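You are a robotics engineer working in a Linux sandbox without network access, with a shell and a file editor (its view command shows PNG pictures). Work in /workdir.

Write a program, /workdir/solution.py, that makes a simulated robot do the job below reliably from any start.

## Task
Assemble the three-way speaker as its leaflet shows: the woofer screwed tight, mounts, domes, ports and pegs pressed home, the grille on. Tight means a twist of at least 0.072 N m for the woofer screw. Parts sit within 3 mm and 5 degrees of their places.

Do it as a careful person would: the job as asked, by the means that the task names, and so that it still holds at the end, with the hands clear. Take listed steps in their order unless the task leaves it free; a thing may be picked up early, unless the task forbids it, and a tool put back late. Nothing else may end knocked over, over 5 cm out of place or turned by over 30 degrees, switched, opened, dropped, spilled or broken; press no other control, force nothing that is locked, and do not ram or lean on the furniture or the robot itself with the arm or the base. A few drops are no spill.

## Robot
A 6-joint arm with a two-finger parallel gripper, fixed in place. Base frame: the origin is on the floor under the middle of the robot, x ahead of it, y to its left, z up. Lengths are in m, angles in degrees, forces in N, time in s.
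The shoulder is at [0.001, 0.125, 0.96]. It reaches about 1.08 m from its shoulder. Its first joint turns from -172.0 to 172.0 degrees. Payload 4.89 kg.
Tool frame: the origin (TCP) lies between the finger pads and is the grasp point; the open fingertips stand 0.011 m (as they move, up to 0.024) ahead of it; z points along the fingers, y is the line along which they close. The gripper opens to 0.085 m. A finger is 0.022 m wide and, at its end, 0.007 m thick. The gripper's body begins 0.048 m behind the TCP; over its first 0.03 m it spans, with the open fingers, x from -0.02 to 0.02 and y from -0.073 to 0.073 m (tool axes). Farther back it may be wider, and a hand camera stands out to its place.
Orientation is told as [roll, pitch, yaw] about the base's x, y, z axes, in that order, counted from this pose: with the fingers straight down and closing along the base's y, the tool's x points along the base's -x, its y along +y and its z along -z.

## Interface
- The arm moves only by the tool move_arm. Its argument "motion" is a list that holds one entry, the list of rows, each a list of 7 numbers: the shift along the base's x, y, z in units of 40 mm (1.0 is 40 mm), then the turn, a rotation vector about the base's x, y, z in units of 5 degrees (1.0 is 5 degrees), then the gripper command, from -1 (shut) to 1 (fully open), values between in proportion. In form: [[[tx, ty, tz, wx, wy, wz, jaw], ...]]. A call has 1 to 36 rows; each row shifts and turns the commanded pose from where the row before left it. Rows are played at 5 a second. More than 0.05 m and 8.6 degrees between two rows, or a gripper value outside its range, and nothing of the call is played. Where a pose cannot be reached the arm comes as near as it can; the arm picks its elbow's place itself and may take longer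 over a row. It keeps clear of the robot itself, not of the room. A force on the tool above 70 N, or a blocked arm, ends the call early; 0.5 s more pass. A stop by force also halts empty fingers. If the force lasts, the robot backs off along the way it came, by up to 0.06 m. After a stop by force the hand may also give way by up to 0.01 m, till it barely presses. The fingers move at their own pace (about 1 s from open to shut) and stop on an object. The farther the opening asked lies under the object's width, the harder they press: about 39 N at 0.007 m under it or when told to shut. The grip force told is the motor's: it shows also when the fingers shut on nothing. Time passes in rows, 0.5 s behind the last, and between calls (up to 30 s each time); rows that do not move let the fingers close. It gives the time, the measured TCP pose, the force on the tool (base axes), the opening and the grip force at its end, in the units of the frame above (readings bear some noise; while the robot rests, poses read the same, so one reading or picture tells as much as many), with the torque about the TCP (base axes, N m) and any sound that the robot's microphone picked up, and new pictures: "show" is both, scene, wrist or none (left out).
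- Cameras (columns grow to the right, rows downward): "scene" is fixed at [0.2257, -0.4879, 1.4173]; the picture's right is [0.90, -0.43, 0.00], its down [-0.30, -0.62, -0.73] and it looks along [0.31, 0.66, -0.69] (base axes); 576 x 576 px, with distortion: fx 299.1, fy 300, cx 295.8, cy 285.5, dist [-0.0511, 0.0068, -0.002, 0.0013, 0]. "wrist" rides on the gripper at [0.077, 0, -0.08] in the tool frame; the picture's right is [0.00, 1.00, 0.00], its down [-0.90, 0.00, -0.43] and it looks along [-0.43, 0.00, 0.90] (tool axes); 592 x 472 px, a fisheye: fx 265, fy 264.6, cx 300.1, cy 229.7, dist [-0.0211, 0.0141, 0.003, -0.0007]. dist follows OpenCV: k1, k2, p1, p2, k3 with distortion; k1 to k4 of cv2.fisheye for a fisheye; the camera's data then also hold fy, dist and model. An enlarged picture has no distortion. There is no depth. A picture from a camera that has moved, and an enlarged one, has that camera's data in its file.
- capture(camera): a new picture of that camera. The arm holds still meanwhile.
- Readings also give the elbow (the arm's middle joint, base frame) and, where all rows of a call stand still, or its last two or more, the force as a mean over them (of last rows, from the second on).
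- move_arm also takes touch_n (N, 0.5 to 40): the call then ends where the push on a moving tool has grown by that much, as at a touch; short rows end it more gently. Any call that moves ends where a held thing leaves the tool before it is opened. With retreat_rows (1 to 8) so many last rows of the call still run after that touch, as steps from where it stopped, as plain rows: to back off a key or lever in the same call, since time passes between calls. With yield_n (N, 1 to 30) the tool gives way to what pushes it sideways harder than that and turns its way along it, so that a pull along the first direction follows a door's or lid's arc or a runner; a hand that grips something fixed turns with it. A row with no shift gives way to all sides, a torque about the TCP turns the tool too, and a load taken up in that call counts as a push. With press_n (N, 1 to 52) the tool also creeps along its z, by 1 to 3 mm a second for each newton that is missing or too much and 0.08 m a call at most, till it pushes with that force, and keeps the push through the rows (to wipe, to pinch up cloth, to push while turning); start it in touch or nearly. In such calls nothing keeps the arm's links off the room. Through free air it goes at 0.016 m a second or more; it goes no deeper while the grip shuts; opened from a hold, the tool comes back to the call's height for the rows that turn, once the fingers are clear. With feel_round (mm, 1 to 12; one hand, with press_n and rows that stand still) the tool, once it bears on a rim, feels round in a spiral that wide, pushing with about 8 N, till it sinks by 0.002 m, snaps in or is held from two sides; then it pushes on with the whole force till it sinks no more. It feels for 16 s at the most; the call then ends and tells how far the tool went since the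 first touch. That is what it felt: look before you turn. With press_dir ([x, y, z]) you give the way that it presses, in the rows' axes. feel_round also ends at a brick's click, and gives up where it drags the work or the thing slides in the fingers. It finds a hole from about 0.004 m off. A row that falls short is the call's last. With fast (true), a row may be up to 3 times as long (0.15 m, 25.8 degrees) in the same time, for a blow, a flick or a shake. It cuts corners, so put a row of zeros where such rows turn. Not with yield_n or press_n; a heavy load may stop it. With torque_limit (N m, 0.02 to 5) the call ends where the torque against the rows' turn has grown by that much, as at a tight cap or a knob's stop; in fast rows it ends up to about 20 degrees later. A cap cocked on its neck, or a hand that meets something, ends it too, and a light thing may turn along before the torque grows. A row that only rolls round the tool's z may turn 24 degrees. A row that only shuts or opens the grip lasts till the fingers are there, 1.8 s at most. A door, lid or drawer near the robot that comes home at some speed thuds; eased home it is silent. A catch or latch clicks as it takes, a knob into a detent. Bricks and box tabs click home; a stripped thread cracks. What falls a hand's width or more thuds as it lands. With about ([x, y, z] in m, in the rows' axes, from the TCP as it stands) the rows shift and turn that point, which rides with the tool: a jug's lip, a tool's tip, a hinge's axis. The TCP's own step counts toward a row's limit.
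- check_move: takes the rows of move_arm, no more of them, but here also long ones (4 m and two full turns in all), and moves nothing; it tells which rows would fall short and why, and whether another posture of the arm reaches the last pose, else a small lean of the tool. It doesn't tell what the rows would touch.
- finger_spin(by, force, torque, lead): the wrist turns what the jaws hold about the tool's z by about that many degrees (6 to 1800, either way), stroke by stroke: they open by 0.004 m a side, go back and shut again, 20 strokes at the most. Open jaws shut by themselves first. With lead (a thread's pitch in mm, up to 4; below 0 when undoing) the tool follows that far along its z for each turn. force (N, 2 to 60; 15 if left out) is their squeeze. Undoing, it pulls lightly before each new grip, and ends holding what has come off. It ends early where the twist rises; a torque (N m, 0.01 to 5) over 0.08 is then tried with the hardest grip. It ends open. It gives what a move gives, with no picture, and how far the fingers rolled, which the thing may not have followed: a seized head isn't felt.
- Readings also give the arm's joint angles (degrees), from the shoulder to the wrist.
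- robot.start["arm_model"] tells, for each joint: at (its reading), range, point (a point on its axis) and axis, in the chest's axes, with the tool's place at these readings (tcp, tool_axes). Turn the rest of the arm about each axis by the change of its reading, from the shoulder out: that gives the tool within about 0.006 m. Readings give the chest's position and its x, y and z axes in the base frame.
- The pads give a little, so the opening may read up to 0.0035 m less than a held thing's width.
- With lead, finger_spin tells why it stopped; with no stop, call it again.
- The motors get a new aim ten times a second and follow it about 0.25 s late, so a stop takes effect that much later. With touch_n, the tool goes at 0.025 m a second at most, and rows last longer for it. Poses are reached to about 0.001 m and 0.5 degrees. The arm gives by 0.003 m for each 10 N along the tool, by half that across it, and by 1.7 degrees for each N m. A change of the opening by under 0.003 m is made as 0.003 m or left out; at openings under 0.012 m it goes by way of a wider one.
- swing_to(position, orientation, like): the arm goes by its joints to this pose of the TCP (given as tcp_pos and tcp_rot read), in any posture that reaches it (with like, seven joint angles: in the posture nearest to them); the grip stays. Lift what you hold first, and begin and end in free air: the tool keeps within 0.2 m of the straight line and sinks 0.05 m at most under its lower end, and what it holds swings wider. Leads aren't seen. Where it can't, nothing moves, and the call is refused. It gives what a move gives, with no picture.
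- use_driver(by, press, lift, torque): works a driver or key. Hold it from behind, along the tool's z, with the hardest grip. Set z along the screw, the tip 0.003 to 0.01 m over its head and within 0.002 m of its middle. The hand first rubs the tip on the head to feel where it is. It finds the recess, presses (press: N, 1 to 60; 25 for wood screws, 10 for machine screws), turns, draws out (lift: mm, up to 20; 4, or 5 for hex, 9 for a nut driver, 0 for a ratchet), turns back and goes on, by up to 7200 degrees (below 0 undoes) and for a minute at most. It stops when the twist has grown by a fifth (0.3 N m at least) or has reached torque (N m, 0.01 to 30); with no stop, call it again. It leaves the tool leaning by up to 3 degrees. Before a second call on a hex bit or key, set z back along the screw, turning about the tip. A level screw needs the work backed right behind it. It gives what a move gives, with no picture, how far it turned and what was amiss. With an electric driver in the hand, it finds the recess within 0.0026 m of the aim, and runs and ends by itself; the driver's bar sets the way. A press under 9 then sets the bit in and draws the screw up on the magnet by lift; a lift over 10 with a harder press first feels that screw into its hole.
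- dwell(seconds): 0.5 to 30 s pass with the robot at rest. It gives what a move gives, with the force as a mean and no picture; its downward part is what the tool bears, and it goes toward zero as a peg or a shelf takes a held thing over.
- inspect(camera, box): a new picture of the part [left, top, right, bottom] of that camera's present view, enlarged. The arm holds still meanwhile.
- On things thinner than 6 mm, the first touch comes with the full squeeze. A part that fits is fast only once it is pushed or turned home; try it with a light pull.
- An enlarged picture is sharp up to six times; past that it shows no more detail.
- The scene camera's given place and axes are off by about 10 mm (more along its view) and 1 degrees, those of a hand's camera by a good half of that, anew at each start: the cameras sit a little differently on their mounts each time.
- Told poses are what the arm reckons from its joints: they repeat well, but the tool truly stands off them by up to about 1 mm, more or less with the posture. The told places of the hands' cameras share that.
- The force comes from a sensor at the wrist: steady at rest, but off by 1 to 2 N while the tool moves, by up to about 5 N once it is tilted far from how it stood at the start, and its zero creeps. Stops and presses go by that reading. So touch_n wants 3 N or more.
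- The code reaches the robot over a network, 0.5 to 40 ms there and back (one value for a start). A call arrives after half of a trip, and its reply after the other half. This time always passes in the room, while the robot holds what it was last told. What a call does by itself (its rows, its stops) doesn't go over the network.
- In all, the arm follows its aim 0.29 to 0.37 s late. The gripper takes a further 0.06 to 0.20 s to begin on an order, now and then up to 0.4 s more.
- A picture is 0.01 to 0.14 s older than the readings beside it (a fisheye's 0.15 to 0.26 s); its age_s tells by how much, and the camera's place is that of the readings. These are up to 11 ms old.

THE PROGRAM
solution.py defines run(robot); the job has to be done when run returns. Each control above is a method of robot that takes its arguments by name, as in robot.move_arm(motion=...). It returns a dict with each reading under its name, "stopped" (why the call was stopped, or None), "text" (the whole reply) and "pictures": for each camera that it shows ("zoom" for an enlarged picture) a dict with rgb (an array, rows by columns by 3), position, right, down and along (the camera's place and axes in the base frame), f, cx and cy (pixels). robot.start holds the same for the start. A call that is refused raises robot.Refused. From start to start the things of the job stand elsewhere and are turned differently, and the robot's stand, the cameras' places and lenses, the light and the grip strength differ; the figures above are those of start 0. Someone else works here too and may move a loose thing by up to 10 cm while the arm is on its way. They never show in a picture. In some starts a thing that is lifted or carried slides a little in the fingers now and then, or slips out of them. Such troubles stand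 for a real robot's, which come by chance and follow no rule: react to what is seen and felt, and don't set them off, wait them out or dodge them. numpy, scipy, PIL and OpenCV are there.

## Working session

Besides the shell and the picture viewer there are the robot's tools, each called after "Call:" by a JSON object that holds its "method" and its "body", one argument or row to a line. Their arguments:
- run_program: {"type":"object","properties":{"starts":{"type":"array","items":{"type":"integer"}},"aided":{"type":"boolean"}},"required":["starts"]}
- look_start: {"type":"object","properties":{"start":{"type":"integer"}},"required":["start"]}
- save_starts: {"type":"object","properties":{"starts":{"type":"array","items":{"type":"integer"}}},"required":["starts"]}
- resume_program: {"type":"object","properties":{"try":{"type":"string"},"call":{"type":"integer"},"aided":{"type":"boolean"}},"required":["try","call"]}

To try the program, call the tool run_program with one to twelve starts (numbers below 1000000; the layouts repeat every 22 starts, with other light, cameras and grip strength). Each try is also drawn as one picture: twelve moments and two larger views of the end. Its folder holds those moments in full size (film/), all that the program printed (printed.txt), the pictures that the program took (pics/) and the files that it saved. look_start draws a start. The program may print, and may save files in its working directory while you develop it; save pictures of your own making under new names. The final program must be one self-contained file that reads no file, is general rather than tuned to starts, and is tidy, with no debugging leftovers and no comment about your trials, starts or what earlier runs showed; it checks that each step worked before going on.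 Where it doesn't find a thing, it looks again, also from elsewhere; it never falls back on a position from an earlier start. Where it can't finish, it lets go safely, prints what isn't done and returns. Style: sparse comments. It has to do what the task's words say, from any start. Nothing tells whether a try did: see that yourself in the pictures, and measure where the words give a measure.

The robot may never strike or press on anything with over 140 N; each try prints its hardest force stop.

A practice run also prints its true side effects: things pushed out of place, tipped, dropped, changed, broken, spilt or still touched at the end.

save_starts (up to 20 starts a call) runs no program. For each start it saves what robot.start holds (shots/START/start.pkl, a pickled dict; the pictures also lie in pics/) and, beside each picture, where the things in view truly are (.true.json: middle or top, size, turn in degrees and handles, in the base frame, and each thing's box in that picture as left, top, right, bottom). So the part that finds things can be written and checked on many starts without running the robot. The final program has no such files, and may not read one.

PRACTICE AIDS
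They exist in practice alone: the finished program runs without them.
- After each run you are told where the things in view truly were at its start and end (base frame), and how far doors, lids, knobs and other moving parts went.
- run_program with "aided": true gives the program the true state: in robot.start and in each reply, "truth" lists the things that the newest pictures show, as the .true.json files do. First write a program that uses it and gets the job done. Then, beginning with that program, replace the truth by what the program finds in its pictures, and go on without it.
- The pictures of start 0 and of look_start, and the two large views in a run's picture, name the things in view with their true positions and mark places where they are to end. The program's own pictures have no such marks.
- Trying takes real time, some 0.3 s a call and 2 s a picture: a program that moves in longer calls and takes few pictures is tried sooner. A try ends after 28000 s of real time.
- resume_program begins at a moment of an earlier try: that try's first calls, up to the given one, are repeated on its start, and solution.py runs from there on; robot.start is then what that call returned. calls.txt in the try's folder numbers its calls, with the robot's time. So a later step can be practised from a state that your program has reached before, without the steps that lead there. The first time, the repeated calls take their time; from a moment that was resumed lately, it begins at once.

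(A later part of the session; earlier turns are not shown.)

```bash
cd /workdir && cat src/i_job.py; cat dbg.py; cat sub.py; cat show.py
```

```text
# ---------------------------------------------------------------- looking over the bench

class Survey:
    """The first look round, from above everything that can stand on the bench."""
    HEADROOM = 0.285
    # The camera's place (outward, leftward, above the cabinet) and the side of the hand that it is turned to.
    STATIONS = [(-0.06, 0, 0.34, -40), (-0.08, -0.17, 0.32, -100), (-0.1, 0, 0.42, 180), (-0.22, 0, 0.32, 180),
                (-0.08, 0.17, 0.32, 100), (-0.06, 0, 0.34, 40)]

    def __init__(self, arm):
        self.arm, self.base = arm, arm.kinematics.base
        self.ceiling, self.wides, self.zooms = max(arm.T[2, 3], 1.05), [], []

    def visit(self, target, offset, side):
        arm, inward = self.arm, unit(level(self.base - target))
        for back in np.arange(0, 0.4, 0.02):
            eye = target + offset + back * inward
            tool = pose(axes(target - eye, heading(side - math.pi / 2)), eye) @ inverse(CAMERA_MOUNT)
            start, tool = (shifted(T, UP * max(self.ceiling - lowest_point(T, MAX_OPENING), 0)) for T in (arm.T, tool))
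            path = arm.kinematics.path([arm.T, start, tool]) if arm.kinematics.solve(tool)[1] else None
            if path is not None:
                arm.glide(path)
                return True
        return False

    def record(self, target, offset, side):
        if self.visit(target, offset, side):
            self.wides.append(self.arm.wide())
            self.zooms.append(self.arm.zoom(target, 0.175))

    def find_cabinet(self):
        T, ahead = find_cabinet([self.arm.fisheye]), azimuth(self.arm.T[:3, 3] - self.base)
        for bearing in ahead + vec(0, 30, -30, 60, -60, 90, -90, 15, -15) * DEGREE:
            way = heading(bearing)
            if T is None and self.visit(self.base + 0.8 * way - 0.2 * UP, 0.5 * UP - 0.28 * way, bearing + math.pi):
                view = self.arm.wide()
                self.arm.lens.tint = mat_tint([{"rgb": view.rgb}])
                T = find_cabinet([view])
        if T is None:
            raise Trouble("the cabinet was not found")
        return T

    def run(self):
        T = self.find_cabinet()
        self.ceiling = T[2, 3] + self.HEADROOM
        top = apply(T, UP * CABINET.shape.height)
        ahead = azimuth(top - self.base)
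        for out, left, up, side in self.STATIONS:
            self.record(top, turn(UP * ahead) @ vec(out, left, up), ahead + side * DEGREE)
        self.arm.lens.tint = mat_tint([{"rgb": view.rgb} for view in self.wides])
        T = calibrate(self.zooms + self.wides, CABINET.shape, T, 0.012)
        bench = Bench(Thing(CABINET, T), self.base, self.wides)
        for tile in bench.tiles():
            way, far = unit(level(tile - self.base)), norm(level(tile - self.base)) > 0.8
            self.record(tile, UP * 0.43 if far else UP * 0.41 - 0.06 * way, azimuth(way) + (35 if far else 180) * DEGREE)
        views = self.zooms + self.wides
        bench = Bench(Thing(CABINET, calibrate(views, CABINET.shape, T, 0.003)), self.base, self.wides)
        bench.detect([GRILLE, *BLOCKS], views)
        bench.detect(PARTS, views)
        bench.carve(views)
        return bench, views


# ---------------------------------------------------------------- the job

class Job:
    ATTEMPTS = 6

    def __init__(self, robot):
        self.arm = Arm(robot)
        self.bench = self.planner = None
        self.held = self.grasp = self.G = None
        self.last_seen = []

    # Getting about and looking

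    def cargo(self):
        """The things to leave out of clearance checks, and the points of what is held in the tool's frame."""
        if not self.held:
            return (), None
        skin = self.held.kind.shape.skin
        return [self.held], apply(inverse(self.G), skin[::len(skin) // 300 + 1])

    def travel(self, B, opening=None):
        arm = self.arm
        opening = arm.opening if opening is None else opening
        arm.grip(min(opening, arm.opening))
        upright = self.G[2, :3] if self.held and self.held.kind.shape.symmetry else None
        arm.glide(self.planner.route(arm.T, B, round(arm.width, 3), *self.cargo(), upright))
        arm.grip(opening)

    def face(self, target, distance, opening=None, unlike=None):
        """Brings the camera to where it has a clear view of the target."""
        width = round(self.arm.width, 3) if opening is None else opening
        self.travel(self.planner.viewpoint(target, distance, self.arm.T, width, *self.cargo(), unlike), opening)

    def survey(self):
        self.bench, views = Survey(self.arm).run()
        self.planner = Planner(self.arm.kinematics, self.bench)
        DEBUG("survey", [(t.kind.name, t.centre) for t in self.bench.things], self.arm.lens.correction[:3, 3])
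        self.gauge_height(views)

    def gauge_height(self, views):
        """Touches the cabinet's top, and brings the camera into agreement with the fingertips."""
        arm, bench, opening = self.arm, self.bench, 0.02
        spots = apply(bench.cabinet.T, [(0.015, y, CABINET.shape.height) for y in (0.056, -0.056)])
        tool = self.planner.bearing(spun(SPINS, spots[:, None]).reshape(-1, 4, 4), opening, arm.T)
        self.travel(shifted(tool, UP * 0.05), opening)
        views = [*views, arm.wide(), arm.zoom(bench.cabinet.centre + UP * 0.038, 0.13)]
        left = arm.lower(shifted(tool, -UP * 0.005), 4, gently=0.01)
        height = lowest_point(arm.T, opening) - CABINET.shape.height
        arm.shift(UP * 0.05)
        if left and abs(height - bench.top) < 0.005:
            T = calibrate(views, CABINET.shape, bench.cabinet.T, 0.003, height)
            DEBUG("height", height - bench.top, arm.lens.correction[:3, 3], rotvec_of(arm.lens.correction[:3, :3]), arm.lens.gain)
            for thing in bench.things:
                thing.T, thing.views = shifted(thing.T, UP * (height - bench.top)), []
            bench.cabinet.T, bench.top = T, height

    def search(self, kind):
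        """Looks for a part where it was last seen, then over the whole bench."""
        bench = self.bench
        for target in self.last_seen[::-1] + sorted(bench.tiles(), key=lambda tile: norm(tile - bench.cabinet.centre)):
            target = level(target) + UP * (bench.board_under(target[None])[0] + 0.01)
            for distance in (0.3, 0.4):
                try:
                    self.face(target, distance + 0.1 * (kind is GRILLE), MAX_OPENING)
                    break
                except Trouble:
                    continue
            views = [self.arm.zoom(target, 0.15), self.arm.wide()]
            for rest in range(len(kind.rests)):
                bench.detect([kind], views, rest)
                if bench.loose(kind):
                    bench.unclutter(bench.loose(kind))
                    return
        bench.refuted.clear()
        raise Trouble(f"no loose {kind.name} was found")

    def forget(self, thing):
        self.bench.things.remove(thing)
        self.last_seen = [*self.last_seen[-1:], thing.centre]

    def examine(self, thing, earlier=()):
        """Corrects the pose of a loose thing from where the camera is."""
        radius = thing.kind.shape.radius
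        views = [self.arm.wide() if thing.kind is GRILLE else self.arm.zoom(thing.centre, 1.5 * radius + 0.012), *earlier]
        T, quality = self.bench.refit(thing, views, 0.002, min(0.08, 0.004 / radius), afresh=True)
        DEBUG.fit("examine", thing, T, quality, views)
        if quality < (0.24 if thing.kind is SCREW else 0.42):
            self.bench.refuted.append((thing.kind, thing.centre))
            self.forget(thing)
            raise Trouble(f"the {thing.kind.name} is not where it was")
        thing.T = T

    def register(self, views):
        """Corrects the cabinet's pose from close pictures of it and of the woofer in it."""
        bench, before = self.bench, self.bench.cabinet.T
        woofers = [woofer for woofer in bench.seated(WOOFER) if bench.seated(SCREW) or self.held]
        group = Group([(thing.kind.shape, inverse(before) @ thing.T) for thing in [bench.cabinet, *woofers]])
        covers = [thing for thing in bench.things if thing.seat is not None or thing is self.held]
        for slide in (0.001, 0.004):
            T, quality = fit(group, before, views, on_plane(slide, 5 * slide, 0.0007), covers)
            DEBUG.fit("register", bench.cabinet, T, quality, views, shape=group)
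            if quality > 0.55:
                bench.move_cabinet(T)
                return
        self.refind_cabinet()
        raise Trouble("the cabinet was not where it had been")

    def refind_cabinet(self):
        bench = self.bench
        self.arm.shift(UP * 0.04)
        self.face(bench.cabinet.centre + UP * 0.04, 0.34)
        view, before, fits = self.arm.wide(), bench.cabinet.T, []
        seen = sorted(sightings(CABINET, 0, view, lambda spots: np.full(spots.shape[:-1], bench.top)), key=second)
        for T in [before] + [T @ spun(half_turn) for T, _ in seen[-3:] for half_turn in (0, math.pi)]:
            bench.move_cabinet(T)
            covers = [thing for thing in bench.things if thing.seat is not None or thing is self.held]
            fits.append(fit(CABINET.shape, T, [view], on_plane(0.008, 0.05, 0.001), covers))
        T, quality = max(fits, key=second)
        bench.move_cabinet(T if quality > 0.5 else before)

    def regauge(self, views):
        """Finds how the held thing sits in the fingers."""
        thing, tool = self.held, self.arm.T
        shape, closing = thing.kind.shape, tool[:3, 1]
        thing.T = tool @ inverse(self.G)
        ray, grip = unit(thing.centre - views[0].eye), apply(thing.T, UP * thing.kind.grips[0][0])
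        across = unit(np.cross(closing, ray))
        for slide, swing in ((0.001, 0.04), (0.004, 0.22)):
            depth = slide * (0.15 if shape.width < 0.02 else 1)
            twists = freedoms([across * slide, ray * depth, closing * 0.0004], [closing * swing, across * 0.02, ray * 0.02])
            T, quality = fit(shape, thing.T, views, twists, self.bench.neighbours(thing), grip)
            DEBUG.fit("regauge", thing, T, quality, views)
            if quality > (0.3 if thing.kind is SCREW else 0.45):
                thing.T, self.G = T, inverse(T) @ tool
                return
        self.park()
        raise Trouble(f"the {thing.kind.name} was not made out in the fingers")

    def study(self, kind, seat):
        """Close pictures of a seat, which correct the poses of the cabinet and of what is held."""
        mouth = apply(self.bench.cabinet.T, seat + UP * kind.travel)
        views = [self.arm.wide() if kind is GRILLE else self.arm.zoom(mouth + UP * 0.01, 0.1)]
        if kind.shape.width < 0.02:
            views.insert(0, self.arm.zoom(mouth + UP * (0.008 + kind.shape.height / 3), 0.025 + kind.shape.height / 2))
        if self.held:
            self.regauge(views)
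        self.register(views)
        return views

    def sight(self, thing):
        """Looks at a part in its hole; gives how far it stands above its seat, or None if it is not there."""
        kind, bench = thing.kind, self.bench
        views = self.study(kind, thing.seat)
        twists = on_plane(0.0006, 0.01, 0.003, np.eye(3)[:2] * min(0.03, 0.001 / kind.shape.radius))
        T, quality = fit(kind.shape, thing.T, views, twists, bench.neighbours(thing))
        offset = apply(inverse(bench.cabinet.T), T[:3, 3]) - thing.seat
        DEBUG.fit("sight", thing, T, quality, views, offset * 1000)
        if quality < (0.3 if kind is SCREW else 0.42) or norm(offset[:2]) > 0.0025 or offset[2] > kind.travel - 0.001:
            return None
        thing.T = T
        return offset[2]

    def confirm(self, thing):
        rise = self.sight(thing)
        if rise is None:
            self.face(thing.centre + UP * thing.kind.shape.height / 2, 0.12 + thing.kind.shape.radius, unlike=self.eye)
            rise = self.sight(thing)
        if rise is None:
            self.forget(thing)
            raise Trouble(f"the {thing.kind.name} is not in its place")
        return rise

    @property
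    def eye(self):
        return (self.arm.T @ CAMERA_MOUNT)[:3, 3]

    # Taking and putting down

    def pick(self, thing, seat, patience):
        """Takes a thing for this seat; gives the pose in which to put it down on the way, if any."""
        arm, earlier = self.arm, []
        if self.bench.perched(thing):
            self.face(thing.centre, 0.2, unlike=thing.centre + UP)
            earlier = [arm.zoom(thing.centre, 0.05)]
            self.examine(thing)
        for _ in range(3):
            plan, direct = self.planner.course(thing, seat, arm.T, patience)
            if not plan:
                raise Trouble(f"the {thing.kind.name} cannot be taken where it is")
            DEBUG("plan", thing.kind.name, "direct", direct, DEBUG.plan(plan))
            (grasp, _, thing.T), before = plan[0], plan[0][2]
            self.travel(shifted(before @ grasp.G, HOVER * way_out(before @ grasp.G)), grasp.opening)
            self.examine(thing, earlier)
            shift, angle = gap(before, thing.T)
            if shift < 0.004 and angle < 0.12:
                break
        else:
            raise Trouble(f"the {thing.kind.name} does not lie still")
        tool = thing.T @ grasp.G
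        way, air = way_out(tool), lowest_point(tool, grasp.opening) - self.bench.top
        to_bench = thing.kind is SCREW and air < 0.001
        left = arm.lower(shifted(tool, -UP * 0.0015 * to_bench), 4, way)
        if left > 0.0035:
            arm.shift(way * 0.03)
            raise Trouble(f"the fingers met something over the {thing.kind.name}")
        miss = tool[:3, :3].T @ (arm.T[:3, 3] - tool[:3, 3] if not (to_bench and left) else
                                 level(arm.T[:3, 3] - tool[:3, 3]) - UP * air)
        arm.grip(0.0)
        DEBUG("grip", thing.kind.name, "width", arm.width, "miss", miss * 1000, "left", left * 1000, "air", air * 1000)
        if abs(arm.width - grasp.width) > 0.0036:
            arm.grip(grasp.opening)
            arm.shift(way * HOVER)
            raise Trouble(f"the {thing.kind.name} was not gripped")
        self.held, self.grasp, self.G = thing, grasp, grasp.G @ pose(position=miss * (1, 0, 1))
        arm.shift(way * HOVER)
        return None if direct else plan[2]

    def release(self, rise):
        arm, thing = self.arm, self.held
        thing.T, self.held = arm.T @ inverse(self.G), None
        arm.grip(self.grasp.opening)
        arm.shift(way_out(arm.T) * rise)

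    def put_down(self, T):
        thing, tool = self.held, T @ self.G
        self.travel(shifted(tool, way_out(tool) * 0.03))
        self.arm.lower(shifted(tool, -UP * 0.002), 4, way_out(tool))
        self.release(0.05)
        thing.T = T

    def park(self):
        thing = self.held
        plan = self.planner.relay(thing, [(Grasp(self.G, self.grasp.width, self.grasp.opening, 0), 0, thing.T)])
        plan = plan or self.planner.relay(thing, [(self.grasp, 0, thing.T)])
< truncated lines 300-305 >
...its seat, by way of a better place where need be."""
        if not self.bench.loose(kind):
            self.search(kind)
        thing = self.choose(kind, seat)
        for patience in (0.6, 2.0, 9.0):
            target = self.pick(thing, seat, patience)
            if target is None:
                return
            self.put_down(target)
        raise Trouble(f"the {kind.name} cannot be brought to its place")

    def choose(self, kind, seat):
        """The loose part that is easiest to bring to this seat; those that may roll go first."""
        def rank(thing):
            plan = self.planner.direct(thing, seat, self.arm.T)
            cost = plan[1] if plan else 20 if self.planner.picks(thing, self.arm.T) else 40
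            return cost - 200 * (thing.centre[2] - self.bench.top)

        loose = self.bench.loose(kind)
        return min(loose, key=rank) if len(loose) > 1 else loose[0]

    # Fitting

    def insert(self, seat):
        """Puts the held part into its hole and lets go."""
        arm, bench, thing = self.arm, self.bench, self.held
        kind = thing.kind
        plan = self.planner.transfer(thing, [(self.grasp, 0, thing.T)], *self.planner.seatings(kind, seat))
        if not plan:
            self.park()
            raise Trouble(f"the {kind.name} has to be taken anew")
        goal = inverse(bench.cabinet.T) @ plan[2]
        mouth = seat[2] + kind.travel - goal[2, 3]
        if kind is SCREW:
            holes = apply(inverse(bench.cabinet.T) @ bench.seated(WOOFER)[0].T, Woofer.HOLES)
            goal = shifted(goal, 0.6 * level(min(holes - seat, key=norm)))

        def tool(rise):
            return shifted(bench.cabinet.T @ goal, UP * rise) @ self.G

        self.travel(tool(mouth + 0.018))
        for attempt in range(5):
            self.study(kind, seat)
            shift, angle = gap(self.G, self.grasp.G)
            if angle > 0.15 or shift > 0.006:
                self.grasp = Grasp(self.G, self.grasp.width, self.grasp.opening, 0)
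                raise Trouble(f"the {kind.name} slid in the fingers")
            if attempt == 0:
                arm.glide(straight(arm.T, tool(mouth + 0.004)))
                self.study(kind, seat)
            if kind is WOOFER and arm.lower(tool(0.002), 6) == 0:
                self.study(kind, seat)
                arm.shift(UP * 0.002)
            left = arm.lower(tool(-0.001 * (kind.release == (0.0,))), 6, gently=mouth + 0.002 if mouth < 0.012 else 0.006)
            DEBUG("insert", kind.name, "left", left * 1000, "of", mouth * 1000, "off", (arm.T - tool(0))[:3, 3] * 1000, arm.reply["ft_force"])
            if mouth - left > (0.0055 if kind is SCREW else 0.003):
                self.release(0.025 + kind.shape.height / 3)
                thing.seat = seat
                return thing
            self.learn_from_rim(kind, seat)
            arm.shift(UP * (mouth - left + 0.004))
        self.park()
        raise Trouble(f"the {kind.name} does not go into its hole")

    def learn_from_rim(self, kind, seat):
        """A small part that stands on the rim of its hole has its tip at the rim's height."""
        ray = unit(self.held.centre - self.study(kind, seat)[0].eye)
        error = self.held.T[2, 3] - apply(self.bench.cabinet.T, seat + UP * kind.travel)[2]
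        DEBUG("rim", error * 1000, (apply(inverse(self.bench.cabinet.T), self.held.T[:3, 3]) - seat) * 1000)
        if kind.shape.width < 0.02 and abs(error) < 0.002:
            self.G = inverse(shifted(self.held.T, -ray * (error + 0.0003) / min(ray[2], -0.4))) @ self.arm.T

    def press(self, thing):
        arm, bench, kind = self.arm, self.bench, thing.kind
        height, opening = kind.straddle
        frames = bench.cabinet.T @ pose(position=thing.seat + UP * height) @ symmetries(kind.shape)
        rise = max(apply(inverse(bench.cabinet.T), thing.T[:3, 3])[2] - thing.seat[2], 0)
        goal = inverse(bench.cabinet.T) @ self.planner.bearing(frames, opening, arm.T, [thing])
        hover = rise + kind.shape.height - height + 0.012
        for force in (36, 48):
            self.travel(shifted(bench.cabinet.T @ goal, UP * hover), opening)
            self.study(kind, thing.seat)
            arm.lower(shifted(bench.cabinet.T @ goal, UP * rise), 6, gently=0.003)
            snapped = arm.push(force if kind is not GRILLE else 15)
            DEBUG("press", kind.name, "snap", snapped, "off", (arm.T - bench.cabinet.T @ goal)[:3, 3] * 1000, arm.width, arm.reply["ft_force"])
            arm.move(straight(arm.T, shifted(arm.T, UP * (hover + 0.015))))
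            thing.T = shifted(thing.T, -UP * rise)
            rise = 0.0 if snapped else self.confirm(thing)
            if rise < 0.0007:
                return
        raise Trouble(f"the {kind.name} does not go home")

    def tighten(self, screw):
        arm, bench, opening = self.arm, self.bench, 0.016

        def foot():
            return apply(bench.cabinet.T, screw.seat + UP * SCREW.travel)

        start, sweep = self.planner.stroke(screw, foot(), opening)
        start = shifted(start, -foot())
        self.travel(shifted(start, foot() + UP * 0.025), opening)
        self.confirm(screw)
        DEBUG("tighten: sweep", sweep / DEGREE, "lean", angle_between(start[:3, 2], -UP) / DEGREE)
        self.travel(shifted(start, foot() + UP * 0.025), opening)
        start = shifted(start, foot())
        if arm.lower(start, 4) > 0.002:
            arm.shift(UP * 0.025)
            raise Trouble("the fingers met something over the screw")
        start = arm.T
        angle = total = 0.0

        def stroke(end, step, limit):
            """Takes a new grip and turns; tells whether the twist grew to the limit."""
            nonlocal angle, total
            back = np.linspace(angle, 0, math.ceil(angle / (23 * DEGREE)) + 1)
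            forth = np.linspace(0, end, math.ceil(end / step) + 1)
            poses = swivelled(start, turn(np.multiply.outer(-np.r_[back, 0, forth], UP)), start[:3, 3])
            arm.opening = 0.0
            stop = arm.move(poses, poses[0], [opening] * (len(back) + 1) + [0.0] * len(forth), torque_limit=limit, fast=True)
            turned = -azimuth((arm.T[:3, :3] @ start[:3, :3].T)[:, 0])
            angle = end if not stop else (turned + 0.1) % (2 * math.pi) - 0.1
            angle, total = max(angle, 0.0), total + angle
            DEBUG("stroke", round(angle / DEGREE), stop and stop[:60], arm.width, arm.reply["moment"], arm.reply["ft_force"], arm.reply.get("heard"))
            return "torque" in str(stop)

        tight = False
        while not tight and total < 8 * 2 * math.pi:
            tight = stroke(sweep, 23 * DEGREE, 0.075) and stroke(min(sweep, 40 * DEGREE), 4 * DEGREE, 0.082)
            if abs(arm.width - SCREW.shape.width) > 0.003:
                break
        arm.grip(opening)
        arm.shift(UP * 0.025)
        screw.T = bench.cabinet.T @ pose(position=screw.seat + UP * 0.001)
        if self.confirm(screw) > 0.001 or not tight:
            raise Trouble("the screw is not tight")

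    def align_woofer(self, woofer):
        """Makes sure that the screws can pass through the woofer's frame into their holes."""
        holes = apply(inverse(self.bench.cabinet.T) @ woofer.T, Woofer.HOLES)[:, :2]
        worst = max(norm(holes - vec(*hole) / 1000).min() for hole in SCREW_HOLES)
        DEBUG("woofer holes", worst * 1000)
        if worst > 0.0009:
            woofer.seat = None
            raise Trouble("the woofer's holes are not over the cabinet's")

    # The steps

    def recover(self):
        arm = self.arm
        if self.held and abs(arm.width - self.grasp.width) > 0.004:
            self.held.T = arm.T @ inverse(self.G)
            self.forget(self.held)
            self.held = None
            arm.grip(self.grasp.opening)

    def persist(self, step, *arguments):
        for attempt in range(self.ATTEMPTS):
            try:
                return step(*arguments)
            except Trouble as trouble:
                print(f"{trouble}; trying again" if attempt + 1 < self.ATTEMPTS else trouble)
                self.recover()
        raise Trouble("giving up")

    def place(self, kind, seat):
        """Sees to it that a part stands in this seat's hole; gives that part."""
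        thing = next((thing for thing in self.bench.seated(kind) if thing.seat is seat), None)
        if not thing:
            if not self.held:
                self.fetch(kind, seat)
            thing = self.insert(seat)
            thing.T = self.bench.cabinet.T @ pose(position=seat + UP * (0.0045 if kind is SCREW else 0.002)) @ pose(
                axes(UP, self.bench.cabinet.T[:3, :3].T @ thing.T[:3, 0]))
            self.confirm(thing)
            if kind is WOOFER:
                self.align_woofer(thing)
        return thing

    def steps(self):
        """(what it achieves, action, kind, seat) in the leaflet's order."""
        def screw_down(kind, seat):
            self.tighten(self.place(kind, seat))

        def press_home(kind, seat):
            self.press(self.place(kind, seat))

        stages = [("seated", self.place, WOOFER), ("set in", self.place, SCREW), ("tight", screw_down, SCREW)]
        stages += [("home", press_home, kind) for kind in (*MOUNTS, *DOMES, PORT, PEG, GRILLE)]
        seats = {kind: list(np.array(kind.seats) / 1000) for kind in PARTS}
        return [(f"{kind.name}{f' {k + 1}' if kind.count > 1 else ''} {state}", action, kind, seat)
                for state, action, kind in stages for k, seat in enumerate(seats[kind])]

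    def withdraw(self):
        if self.held:
            self.park()
        if self.planner:
            self.face(self.bench.cabinet.centre, 0.4)


def run(robot):
    job = Job(robot)
    steps = job.steps()
    DEBUG.begin(job)
    try:
        job.persist(job.survey)
        while steps:
            DEBUG("=====", steps[0][0])
            job.persist(*steps[0][1:])
            steps.pop(0)
            DEBUG.checkpoint(job, steps)
        print("The speaker is assembled.")
    except (Trouble, robot.Refused):
        print("Not done:", ", ".join(step[0] for step in steps))
    with suppress(Trouble, robot.Refused):
        job.withdraw()
import pickle,time,math
import numpy as np, cv2
np.set_printoptions(precision=2,suppress=True,linewidth=200)
class Debug:
    "Development log; the build leaves every line that calls it out of the final program."
    def __init__(s): s.g=None; s.job=None; s.n=0; s.t0=time.time(); s.log=None; s.calls=0; s.quiet=True; s.pics=[]
    def __call__(s,*a):
        if s.quiet: return
        t=s.job.arm.reply['time'] if s.job else 0
        s.log.write(f'{t:6.1f} {time.time()-s.t0:5.0f} '+' '.join(f'{x:.4g}' if isinstance(x,float) else str(x) for x in a)+'\n'); s.log.flush()
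    def detail(s,*a): s('   cand',*[(np.round(x*1000) if isinstance(x,np.ndarray) else float(x) if not isinstance(x,str) else x) for x in a])
    def begin(s,job):
        s.job=job; s.quiet=False; s.log=open('log.txt','w'); s.g=job.survey.__globals__
        if 'arm_model' in job.arm.robot.start: pickle.dump(job.arm.robot.start,open('start.pkl','wb'))
    def keep(s,picture,arm): pass
    def move(s,arm,chain,guards):
        if s.quiet: return
        r=arm.reply
        with open('moves.pkl','ab') as f: pickle.dump(dict(t=r['time'],chain=chain,T=arm.T,stop=r['stopped'],guards=guards,F=r['ft_force'],M=r['moment'],q=r['joint angles'],w=r['grip_width']),f)
        if r['stopped'] or r.get('heard') or any('reach' in k for k in r): s('   move',guards,'|',(r['stopped'] or '').split(';')[0].replace('the force on the tool changed by as much as was asked','touch'),'|',r.get('heard') or '',*[k for k in r if 'reach' in k],'F',r['ft_force'],'err',(arm.T-chain[-1])[:3,3]*1000)
    def fit(s,what,thing,T,q,views,*more,shape=None):
        if s.quiet: return
        g=s.g; s.n+=1; sh=shape or thing.kind.shape
        s(f'   #{s.n}',what,thing.kind.name,'q',round(float(q),2),'d',(g['apply'](T,sh.middle)-thing.centre)*1000,'rot',np.degrees(g['rotvec_of'](T[:3,:3]@thing.T[:3,:3].T)),*more)
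        ims=[]
        for v in views:
            im=v.rgb[...,::-1].copy(); im[v.clear==0]//=2
            P,_=sh.outline(g['apply'](g['inverse'](T),v.eye))
            for u in v.project(g['apply'](T,P)): cv2.circle(im,(int(u[0]*8),int(u[1]*8)),8,(255,0,255),-1,cv2.LINE_AA,3)
            ims.append(cv2.resize(im,None,fx=592/im.shape[0],fy=592/im.shape[0]))
        im=np.hstack(ims); cv2.putText(im,f'{s.n} {what} {thing.kind.name} {q:.2f}',(4,22),0,.7,(0,0,255),2); cv2.imwrite(f'f{s.n:03d}.jpg',im)
        pickle.dump(dict(what=what,kind=thing.kind.name,T0=thing.T,T=T,q=q,tool=s.job.arm.T,width=s.job.arm.width,lens=(views[0].lens.tint,views[0].lens.correction,views[0].lens.gain),
            things=[(t.kind.name,t.T,t.seat is not None) for t in s.job.bench.things if t is not thing],
            views=[(cv2.imencode('.png',v.rgb)[1],v.told,v.focal,v.centre,v.fisheye,np.packbits(v.clear)) for v in views]),open(f'f{s.n:03d}.pkl','wb')) if what!='register' or q<.7 else None
    def plan(s,plan):
        g=s.g; (grasp,c,start),total,end=plan; lean=lambda T:round(math.degrees(g['angle_between']((T@grasp.G)[:3,2],-g['UP'])))
        R=grasp.G[:3,:3]; spot=R.T@(np.array([0,0,0.])-grasp.G[:3,3])
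        return f"cost {c:.2f}/{total:.2f} grasp {grasp.cost:.2f} w {grasp.width*1000:.0f}/{grasp.opening*1000:.0f} lean {lean(start)}>{lean(end)} r {np.hypot(start[0,3]-.06,start[1,3]):.2f}>{np.hypot(end[0,3]-.06,end[1,3]):.2f} z {end[2,3]*1000:.1f}"
    def checkpoint(s,job,steps):
        b=job.bench
        pickle.dump(dict(things=[(t.kind.name,t.T,t.seat) for t in b.things],frame=b.frame,depth=b.depth,top=b.top,bits=np.packbits(b.filled),shape=b.filled.shape,
            lens=(job.arm.lens.tint,job.arm.lens.correction,job.arm.lens.gain),biases=job.arm.biases,opening=job.arm.opening,left=len(steps),time=job.arm.reply['time']),open(f'state{len(steps):02d}.pkl','wb'))
        s('checkpoint',len(steps))
DEBUG=Debug()
def sub(f,a,b,n=1):
    f='/workdir/src/'+f if '/' not in f else f
    t=open(f).read(); assert t.count(a)>=1,(f,a); open(f,'w').write(t.replace(a,b) if n==0 else t.replace(a,b,n))
def between(f,a,b,new):
    f='/workdir/src/'+f if '/' not in f else f
    t=open(f).read(); i=t.index(a); j=t.index(b,i+1) if b else len(t); open(f,'w').write(t[:i]+new+t[j:])
import sys,glob,cv2,numpy as np
d=sorted(glob.glob(f'/workdir/runs/*_start{sys.argv[1]}'))[-1] if not sys.argv[1].startswith('r') else sys.argv[1]
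ims=[cv2.imread(f'{d}/f{int(n):03d}.jpg') for n in sys.argv[2:]]
H=int(450 if len(ims)>2 else 592); ims=[cv2.resize(i,None,fx=H/i.shape[0],fy=H/i.shape[0],interpolation=cv2.INTER_AREA)[:H] for i in ims]
rows=[[]]
for i in ims:
    if sum(x.shape[1] for x in rows[-1])+i.shape[1]>1900: rows.append([])
    rows[-1].append(i)
rows=[np.hstack(r) for r in rows]; W=max(r.shape[1] for r in rows)
cv2.imwrite('/workdir/v/a.png',np.vstack([cv2.copyMakeBorder(r,0,0,0,W-r.shape[1],0) for r in rows]))
```

```bash
cd /workdir && cat build.py && cat src/a_base.py src/b_shapes.py; sed -n 296,308p src/i_job.py
```

```text
import glob,sys,re
text=''.join(open(f).read() for f in sorted(glob.glob('/workdir/src/[a-w]_*.py')))
if 'final' in sys.argv:
    text=''.join(l for l in text.splitlines(True) if not l.lstrip().startswith('DEBUG'))
    assert 'DEBUG' not in text
else:
    text=text.replace("\nUP = ","\nimport sys; sys.path.insert(0,'/workdir'); from dbg import DEBUG\nUP = ",1)
    for a in sys.argv[1:]: text+=open(a).read()
open('/workdir/solution.py','w').write(text); compile(text,'solution.py','exec')
"""Assembles the three-way speaker: woofer, screws, mounts, domes, ports, pegs and grille, in that order."""
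import math
from contextlib import suppress
from dataclasses import dataclass, field
from functools import cache, cached_property
from itertools import product
from operator import itemgetter

import cv2
import numpy as np
from scipy import ndimage
from scipy.cluster.vq import kmeans2
from scipy.optimize import least_squares
from scipy.spatial.transform import Rotation

UP = np.array([0.0, 0.0, 1.0])
FINGERS_DOWN = np.diag([-1.0, 1.0, -1.0])
MAX_OPENING = 0.085
DEGREE = math.pi / 180
second = itemgetter(1)
inverse = np.linalg.inv


class Trouble(Exception):
    """A step that did not work out and may be tried again."""


# ---------------------------------------------------------------- geometry

def vec(*values):
    return np.array(values, float)


def dot(a, b):
    return np.einsum("...i,...i->...", a, b)


def norm(v):
    return np.sqrt(dot(v, v))


def unit(v):
    return v / np.maximum(norm(v), 1e-12)[..., None]


def level(v):
    return v * vec(1, 1, 0)


def ramp(value, zero, one):
    return np.clip((value - zero) / (one - zero), 0, 1)


def turn(rotvec):
    return Rotation.from_rotvec(rotvec).as_matrix()


def rotvec_of(matrix):
    return Rotation.from_matrix(matrix).as_rotvec()


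def heading(angle):
    return np.stack([np.cos(angle), np.sin(angle), np.zeros_like(angle)], -1)


def azimuth(v):
    return np.arctan2(v[..., 1], v[..., 0])


def wrap(angle, period=2 * math.pi):
    return (angle + period / 2) % period - period / 2


def angle_between(a, b):
    return np.arccos(np.clip(dot(unit(a), unit(b)), -1, 1))


def align(a, b):
    """The smallest rotation that takes direction a to direction b."""
    return turn(unit(np.cross(a, b)) * angle_between(a, b)[..., None])


def pose(rotation=np.eye(3), position=np.zeros(3)):
    T = np.zeros(np.broadcast_shapes(np.shape(rotation)[:-2], np.shape(position)[:-1]) + (4, 4))
    T[..., :3, :3], T[..., :3, 3], T[..., 3, 3] = rotation, position, 1
    return T


def spun(angle, position=np.zeros(3)):
    return pose(turn(np.multiply.outer(angle, UP)), position)


def apply(T, points):
    """Points moved by one pose, or by each of many poses."""
    points = np.asarray(points, float)
    offset = T[..., None, :3, 3] if T.ndim > 2 and points.ndim > 1 else T[..., :3, 3]
    return points @ np.swapaxes(T[..., :3, :3], -1, -2) + offset


def shifted(T, offset):
    return pose(T[..., :3, :3], T[..., :3, 3] + offset)


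def swivelled(T, rotation, pivot):
    return pose(rotation, pivot) @ shifted(T, -pivot)


def axes(z, x):
    """The rotation with this z axis and an x axis as near to the given one as can be."""
    z = unit(z)
    x = unit(x - z * dot(x, z)[..., None])
    return np.stack(np.broadcast_arrays(x, np.cross(z, x), z), -1)


def between(A, B, shares):
    rotation = turn(np.multiply.outer(shares, rotvec_of(B[:3, :3] @ A[:3, :3].T))) @ A[:3, :3]
    return pose(rotation, A[:3, 3] + np.multiply.outer(shares, B[:3, 3] - A[:3, 3]))


def gap(A, B):
    cosine = ((A[..., :3, :3] * B[..., :3, :3]).sum((-1, -2)) - 1) / 2
    return norm(B[..., :3, 3] - A[..., :3, 3]), np.arccos(np.clip(cosine, -1, 1))


def lookup(image, uv, border=0.0):
    """Bilinear samples of an image at pixel positions of any shape."""
    flat = np.clip(uv.reshape(-1, 2), -9, 9999).astype(np.float32)
    count = len(flat)
    flat = np.concatenate([flat, np.zeros((256 - count % 256, 2), np.float32)]).reshape(-1, 256, 2)
    values = cv2.remap(image, flat, None, cv2.INTER_LINEAR, borderValue=(border,) * 4)
    return values.reshape(-1, *image.shape[2:])[:count].reshape(uv.shape[:-1] + image.shape[2:])


# ---------------------------------------------------------------- shapes (drawn in mm, used in m)

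CORNERS = [(1, 1), (-1, 1), (-1, -1), (1, -1)]


def circle(x, y, z, radius, count=None, span=(0, 2 * math.pi)):
    count = count or int(np.clip(radius * 2.2, 14, 56))
    angles = span[0] + (np.arange(count) + 0.5) / count * (span[1] - span[0])
    return (vec(x, y, z) + radius * heading(angles)) / 1000, heading(angles + math.pi / 2)


def stroke(a, b, count):
    shares = (np.arange(count)[:, None] + 0.5) / count
    return (a + shares * (b - a)) / 1000, np.tile(unit(b - a), (count, 1))


def rectangle(x, y, z, half_x, half_y, pitch=10, rounding=0):
    centres = [vec(x + sx * (half_x - rounding), y + sy * (half_y - rounding), z) for sx, sy in CORNERS]
    curves = []
    for k, (a, b) in enumerate(zip(centres, centres[1:] + centres[:1])):
        start, end = k * math.pi / 2, (k + 1) * math.pi / 2
        out = rounding * heading(end)
        curves.append(stroke(a + out, b + out, max(2, int(math.dist(a, b) / pitch))))
        if rounding:
            curves.append(circle(*a, rounding, 6, (start, end)))
    return curves


def joined(curves):
    return tuple(np.vstack(part) for part in zip(*curves))


class Section:
    """The signed distance from a polygon with holes."""
    RIM = 4

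    def __init__(self, outline, holes=(), cell=0.05):
        self.low, self.high, self.cell = outline.min(0) - self.RIM, outline.max(0) + self.RIM, cell
        solid = np.zeros(((self.high - self.low) / cell).astype(int)[::-1] + 2, np.uint8)
        for polygon, value in [(outline, 1)] + [(hole, 0) for hole in holes]:
            cv2.fillPoly(solid, [np.round((polygon - self.low) / cell).astype(np.int32)], value)
        outer, inner = (cv2.distanceTransform(mask, cv2.DIST_L2, 5) for mask in (1 - solid, solid))
        self.field = (outer - np.maximum(inner - 1, 0)) * np.float32(cell / 1000)

    def distance(self, spots):
        held = np.clip(spots * 1000, self.low, self.high)
        beyond = norm(spots - held / 1000)
        near = lookup(self.field, (held - self.low) / self.cell)
        return np.where(beyond > 1e-9, np.hypot(near, beyond) * 0.3 + (near + beyond) * 0.7, near)


class Shape:
    middle, radius, symmetry = np.zeros(3), 0.0, 0

    def distance(self, points):
        raise NotImplementedError

    def unhidden(self, points, eye):
        rays = unit(eye - points)
        nearest = dot(self.middle - points, rays)
        first = np.maximum(nearest - self.radius, 0)
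        steps = first[:, None] + np.maximum(nearest + self.radius - first, 0)[:, None] * np.linspace(0, 1, 40) ** 1.5
        return self.distance(points[:, None] + steps[..., None] * rays[:, None]).min(1) > -0.00015

    @cached_property
    def skin(self):
        """Points spread over the surface."""
        pitch = min(self.radius / 7, 0.007)
        span = np.arange(-self.radius, self.radius, pitch)
        points = self.middle + np.stack(np.meshgrid(span, span, span), -1).reshape(-1, 3)
        points = points[np.abs(self.distance(points) - 0.1 * pitch) < 0.6 * pitch]
        for _ in range(3):
            slope = np.stack([self.distance(points + e) - self.distance(points - e) for e in np.eye(3) * 3e-4], -1)
            points = points - unit(slope) * self.distance(points)[:, None]
        return points[np.abs(self.distance(points)) < 3e-4]


class Lathe(Shape):
    """A turned part, z up as it is fitted. The profile runs (radius, height) up the outside, down the inside."""

    def __init__(self, *profile):
        self.profile = np.array(profile, float)
        self.width, self.height = self.profile.max(0) * (0.002, 0.001)
        self.middle, self.radius = UP * self.height / 2, math.hypot(self.width, self.height) / 2
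        self.section = Section(np.where(self.profile[:, :1] > 0, self.profile, self.profile - (9, 0)))

    def distance(self, points):
        return self.section.distance(np.stack([norm(points[..., :2]), points[..., 2]], -1))

    def outline(self, eye):
        curves, pitch = [], self.radius * 1000 / 22
        out, bearing = norm(eye[:2]) * 1000 + 1e-6, azimuth(eye)
        for before, here, after in zip(np.roll(self.profile, 1, 0), self.profile, np.roll(self.profile, -1, 0)):
            if here[0] == 0:
                continue
            entry, leave = unit(here - before), unit(after - here)
            if entry[0] * leave[1] - entry[1] * leave[0] > 0.6:
                curves.append(circle(0, 0, here[1], here[0], int(np.clip(5 * here[0] / pitch, 14, 72))))
            if leave[1] > 0.1:
                cosine = (here[0] + leave[0] / leave[1] * (eye[2] * 1000 - here[1])) / out
                for side in (1, -1) if abs(cosine) < 1 else ():
                    way = heading(bearing + side * math.acos(cosine))
                    count = int(math.dist(here, after) / pitch) + 1
                    curves.append(stroke(way * here[0] + UP * here[1], way * after[0] + UP * after[1], count))
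        points, tangents = joined(curves)
        keep = self.unhidden(points, eye)
        return points[keep], tangents[keep]

    def lying(self):
        """The pose in which it lies on its side, its top toward +x."""
        solid = np.vstack([self.profile, self.profile * (-1, 1)]) / 1000
        rises = np.arange(-30, 30, 0.2) * DEGREE
        drops = ((self.middle[2] - solid[:, 1]) * np.sin(rises)[:, None] + solid[:, 0] * np.cos(rises)[:, None]).max(1)
        rotation = turn(vec(0, math.pi / 2 - rises[drops.argmin()], 0))
        return pose(rotation, UP * drops.min() - rotation @ self.middle)


class Board(Shape):
    """A plate with round holes and slots, its origin in the middle of its underside."""

    def __init__(self, size, holes=(), slots=(), rounding=0, symmetry=2):
        length, width, height = size
        self.width, self.height, self.symmetry = width / 1000, height / 1000, symmetry
        self.middle, self.radius, self.half = UP * self.height / 2, norm(vec(*size)) / 2000, vec(length, width) / 2000

        def drawn(pitch, count):
            return ([joined(rectangle(0, 0, height, length / 2, width / 2, pitch, rounding))]
                    + [circle(x, y, height, radius, count) for x, y, radius in holes]
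                    + [joined(rectangle(x, y, height, *half, pitch)) for x, y, *half in slots])

        self.curves = joined(drawn(length / 28, None))
        polygons = [points[:, :2] * 1000 for points, _ in drawn(0.4, 90)]
        self.section = Section(cv2.convexHull(polygons[0].astype(np.float32))[:, 0], polygons[1:], 0.2)

    def distance(self, points):
        across, along = self.section.distance(points[..., :2]), np.abs(points[..., 2] - self.middle[2]) - self.middle[2]
        return np.hypot(np.maximum(across, 0), np.maximum(along, 0)) + np.minimum(np.maximum(across, along), 0)

    def outline(self, eye):
        points, tangents = self.curves
        if self.height > 0.03:
            return points, tangents
        seen = self.unhidden(level(points), eye)
        return np.vstack([points, level(points)[seen]]), np.vstack([tangents, tangents[seen]])


class Woofer(Shape):
    middle, radius, width, height, symmetry = UP * 0.035, 0.065, 0.093, 0.066, 4
    SEAT, FACE = 0.0435, 0.0475
    HOLES = np.array([(0.037 * sx, 0.037 * sy, 0.0475) for sx, sy in CORNERS])

    def __init__(self):
        self.body = Lathe((0, 0), (30, 0), (30, 20), (37, 43.5), (30, 43.5), (10, 38), (10, 57), (8.7, 61.5), (5, 65),
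                          (0, 66))
        self.frame = Board((94, 94, 4), [(37 * sx, 37 * sy, 2.75) for sx, sy in CORNERS] + [(0, 0, 30.2)], rounding=11)

    def distance(self, points):
        return np.minimum(self.frame.distance(points - UP * self.SEAT), self.body.distance(points))

    def outline(self, eye):
        points, tangents = self.frame.outline(eye - UP * self.SEAT)
        keep = self.unhidden(points + UP * self.SEAT, eye) & ((points[:, 2] > 0) | (norm(points) > 0.04))
        return points[keep] + UP * self.SEAT, tangents[keep]


class Group(Shape):
    """Shapes that move as one, each with its pose in the frame of the first."""

    def __init__(self, members):
        self.members, self.middle, self.radius = members, members[0][0].middle, members[0][0].radius

    def outline(self, eye):
        outlines = [(shape.outline(apply(inverse(T), eye)), T) for shape, T in self.members]
        return joined((apply(T, points), tangents @ T[:3, :3].T) for (points, tangents), T in outlines)
    def park(self):
        thing = self.held
        plan = self.planner.relay(thing, [(Grasp(self.G, self.grasp.width, self.grasp.opening, 0), 0, thing.T)])
        plan = plan or self.planner.relay(thing, [(self.grasp, 0, thing.T)])
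        if not plan:
            raise Trouble(f"there is no place to put the {thing.kind.name} down")
        self.put_down(plan[2])

    def fetch(self, kind, seat):
        """Takes a part so that it can be put into its seat, by way of a better place where need be."""
        if not self.bench.loose(kind):
            self.search(kind)
        thing = self.choose(kind, seat)
```

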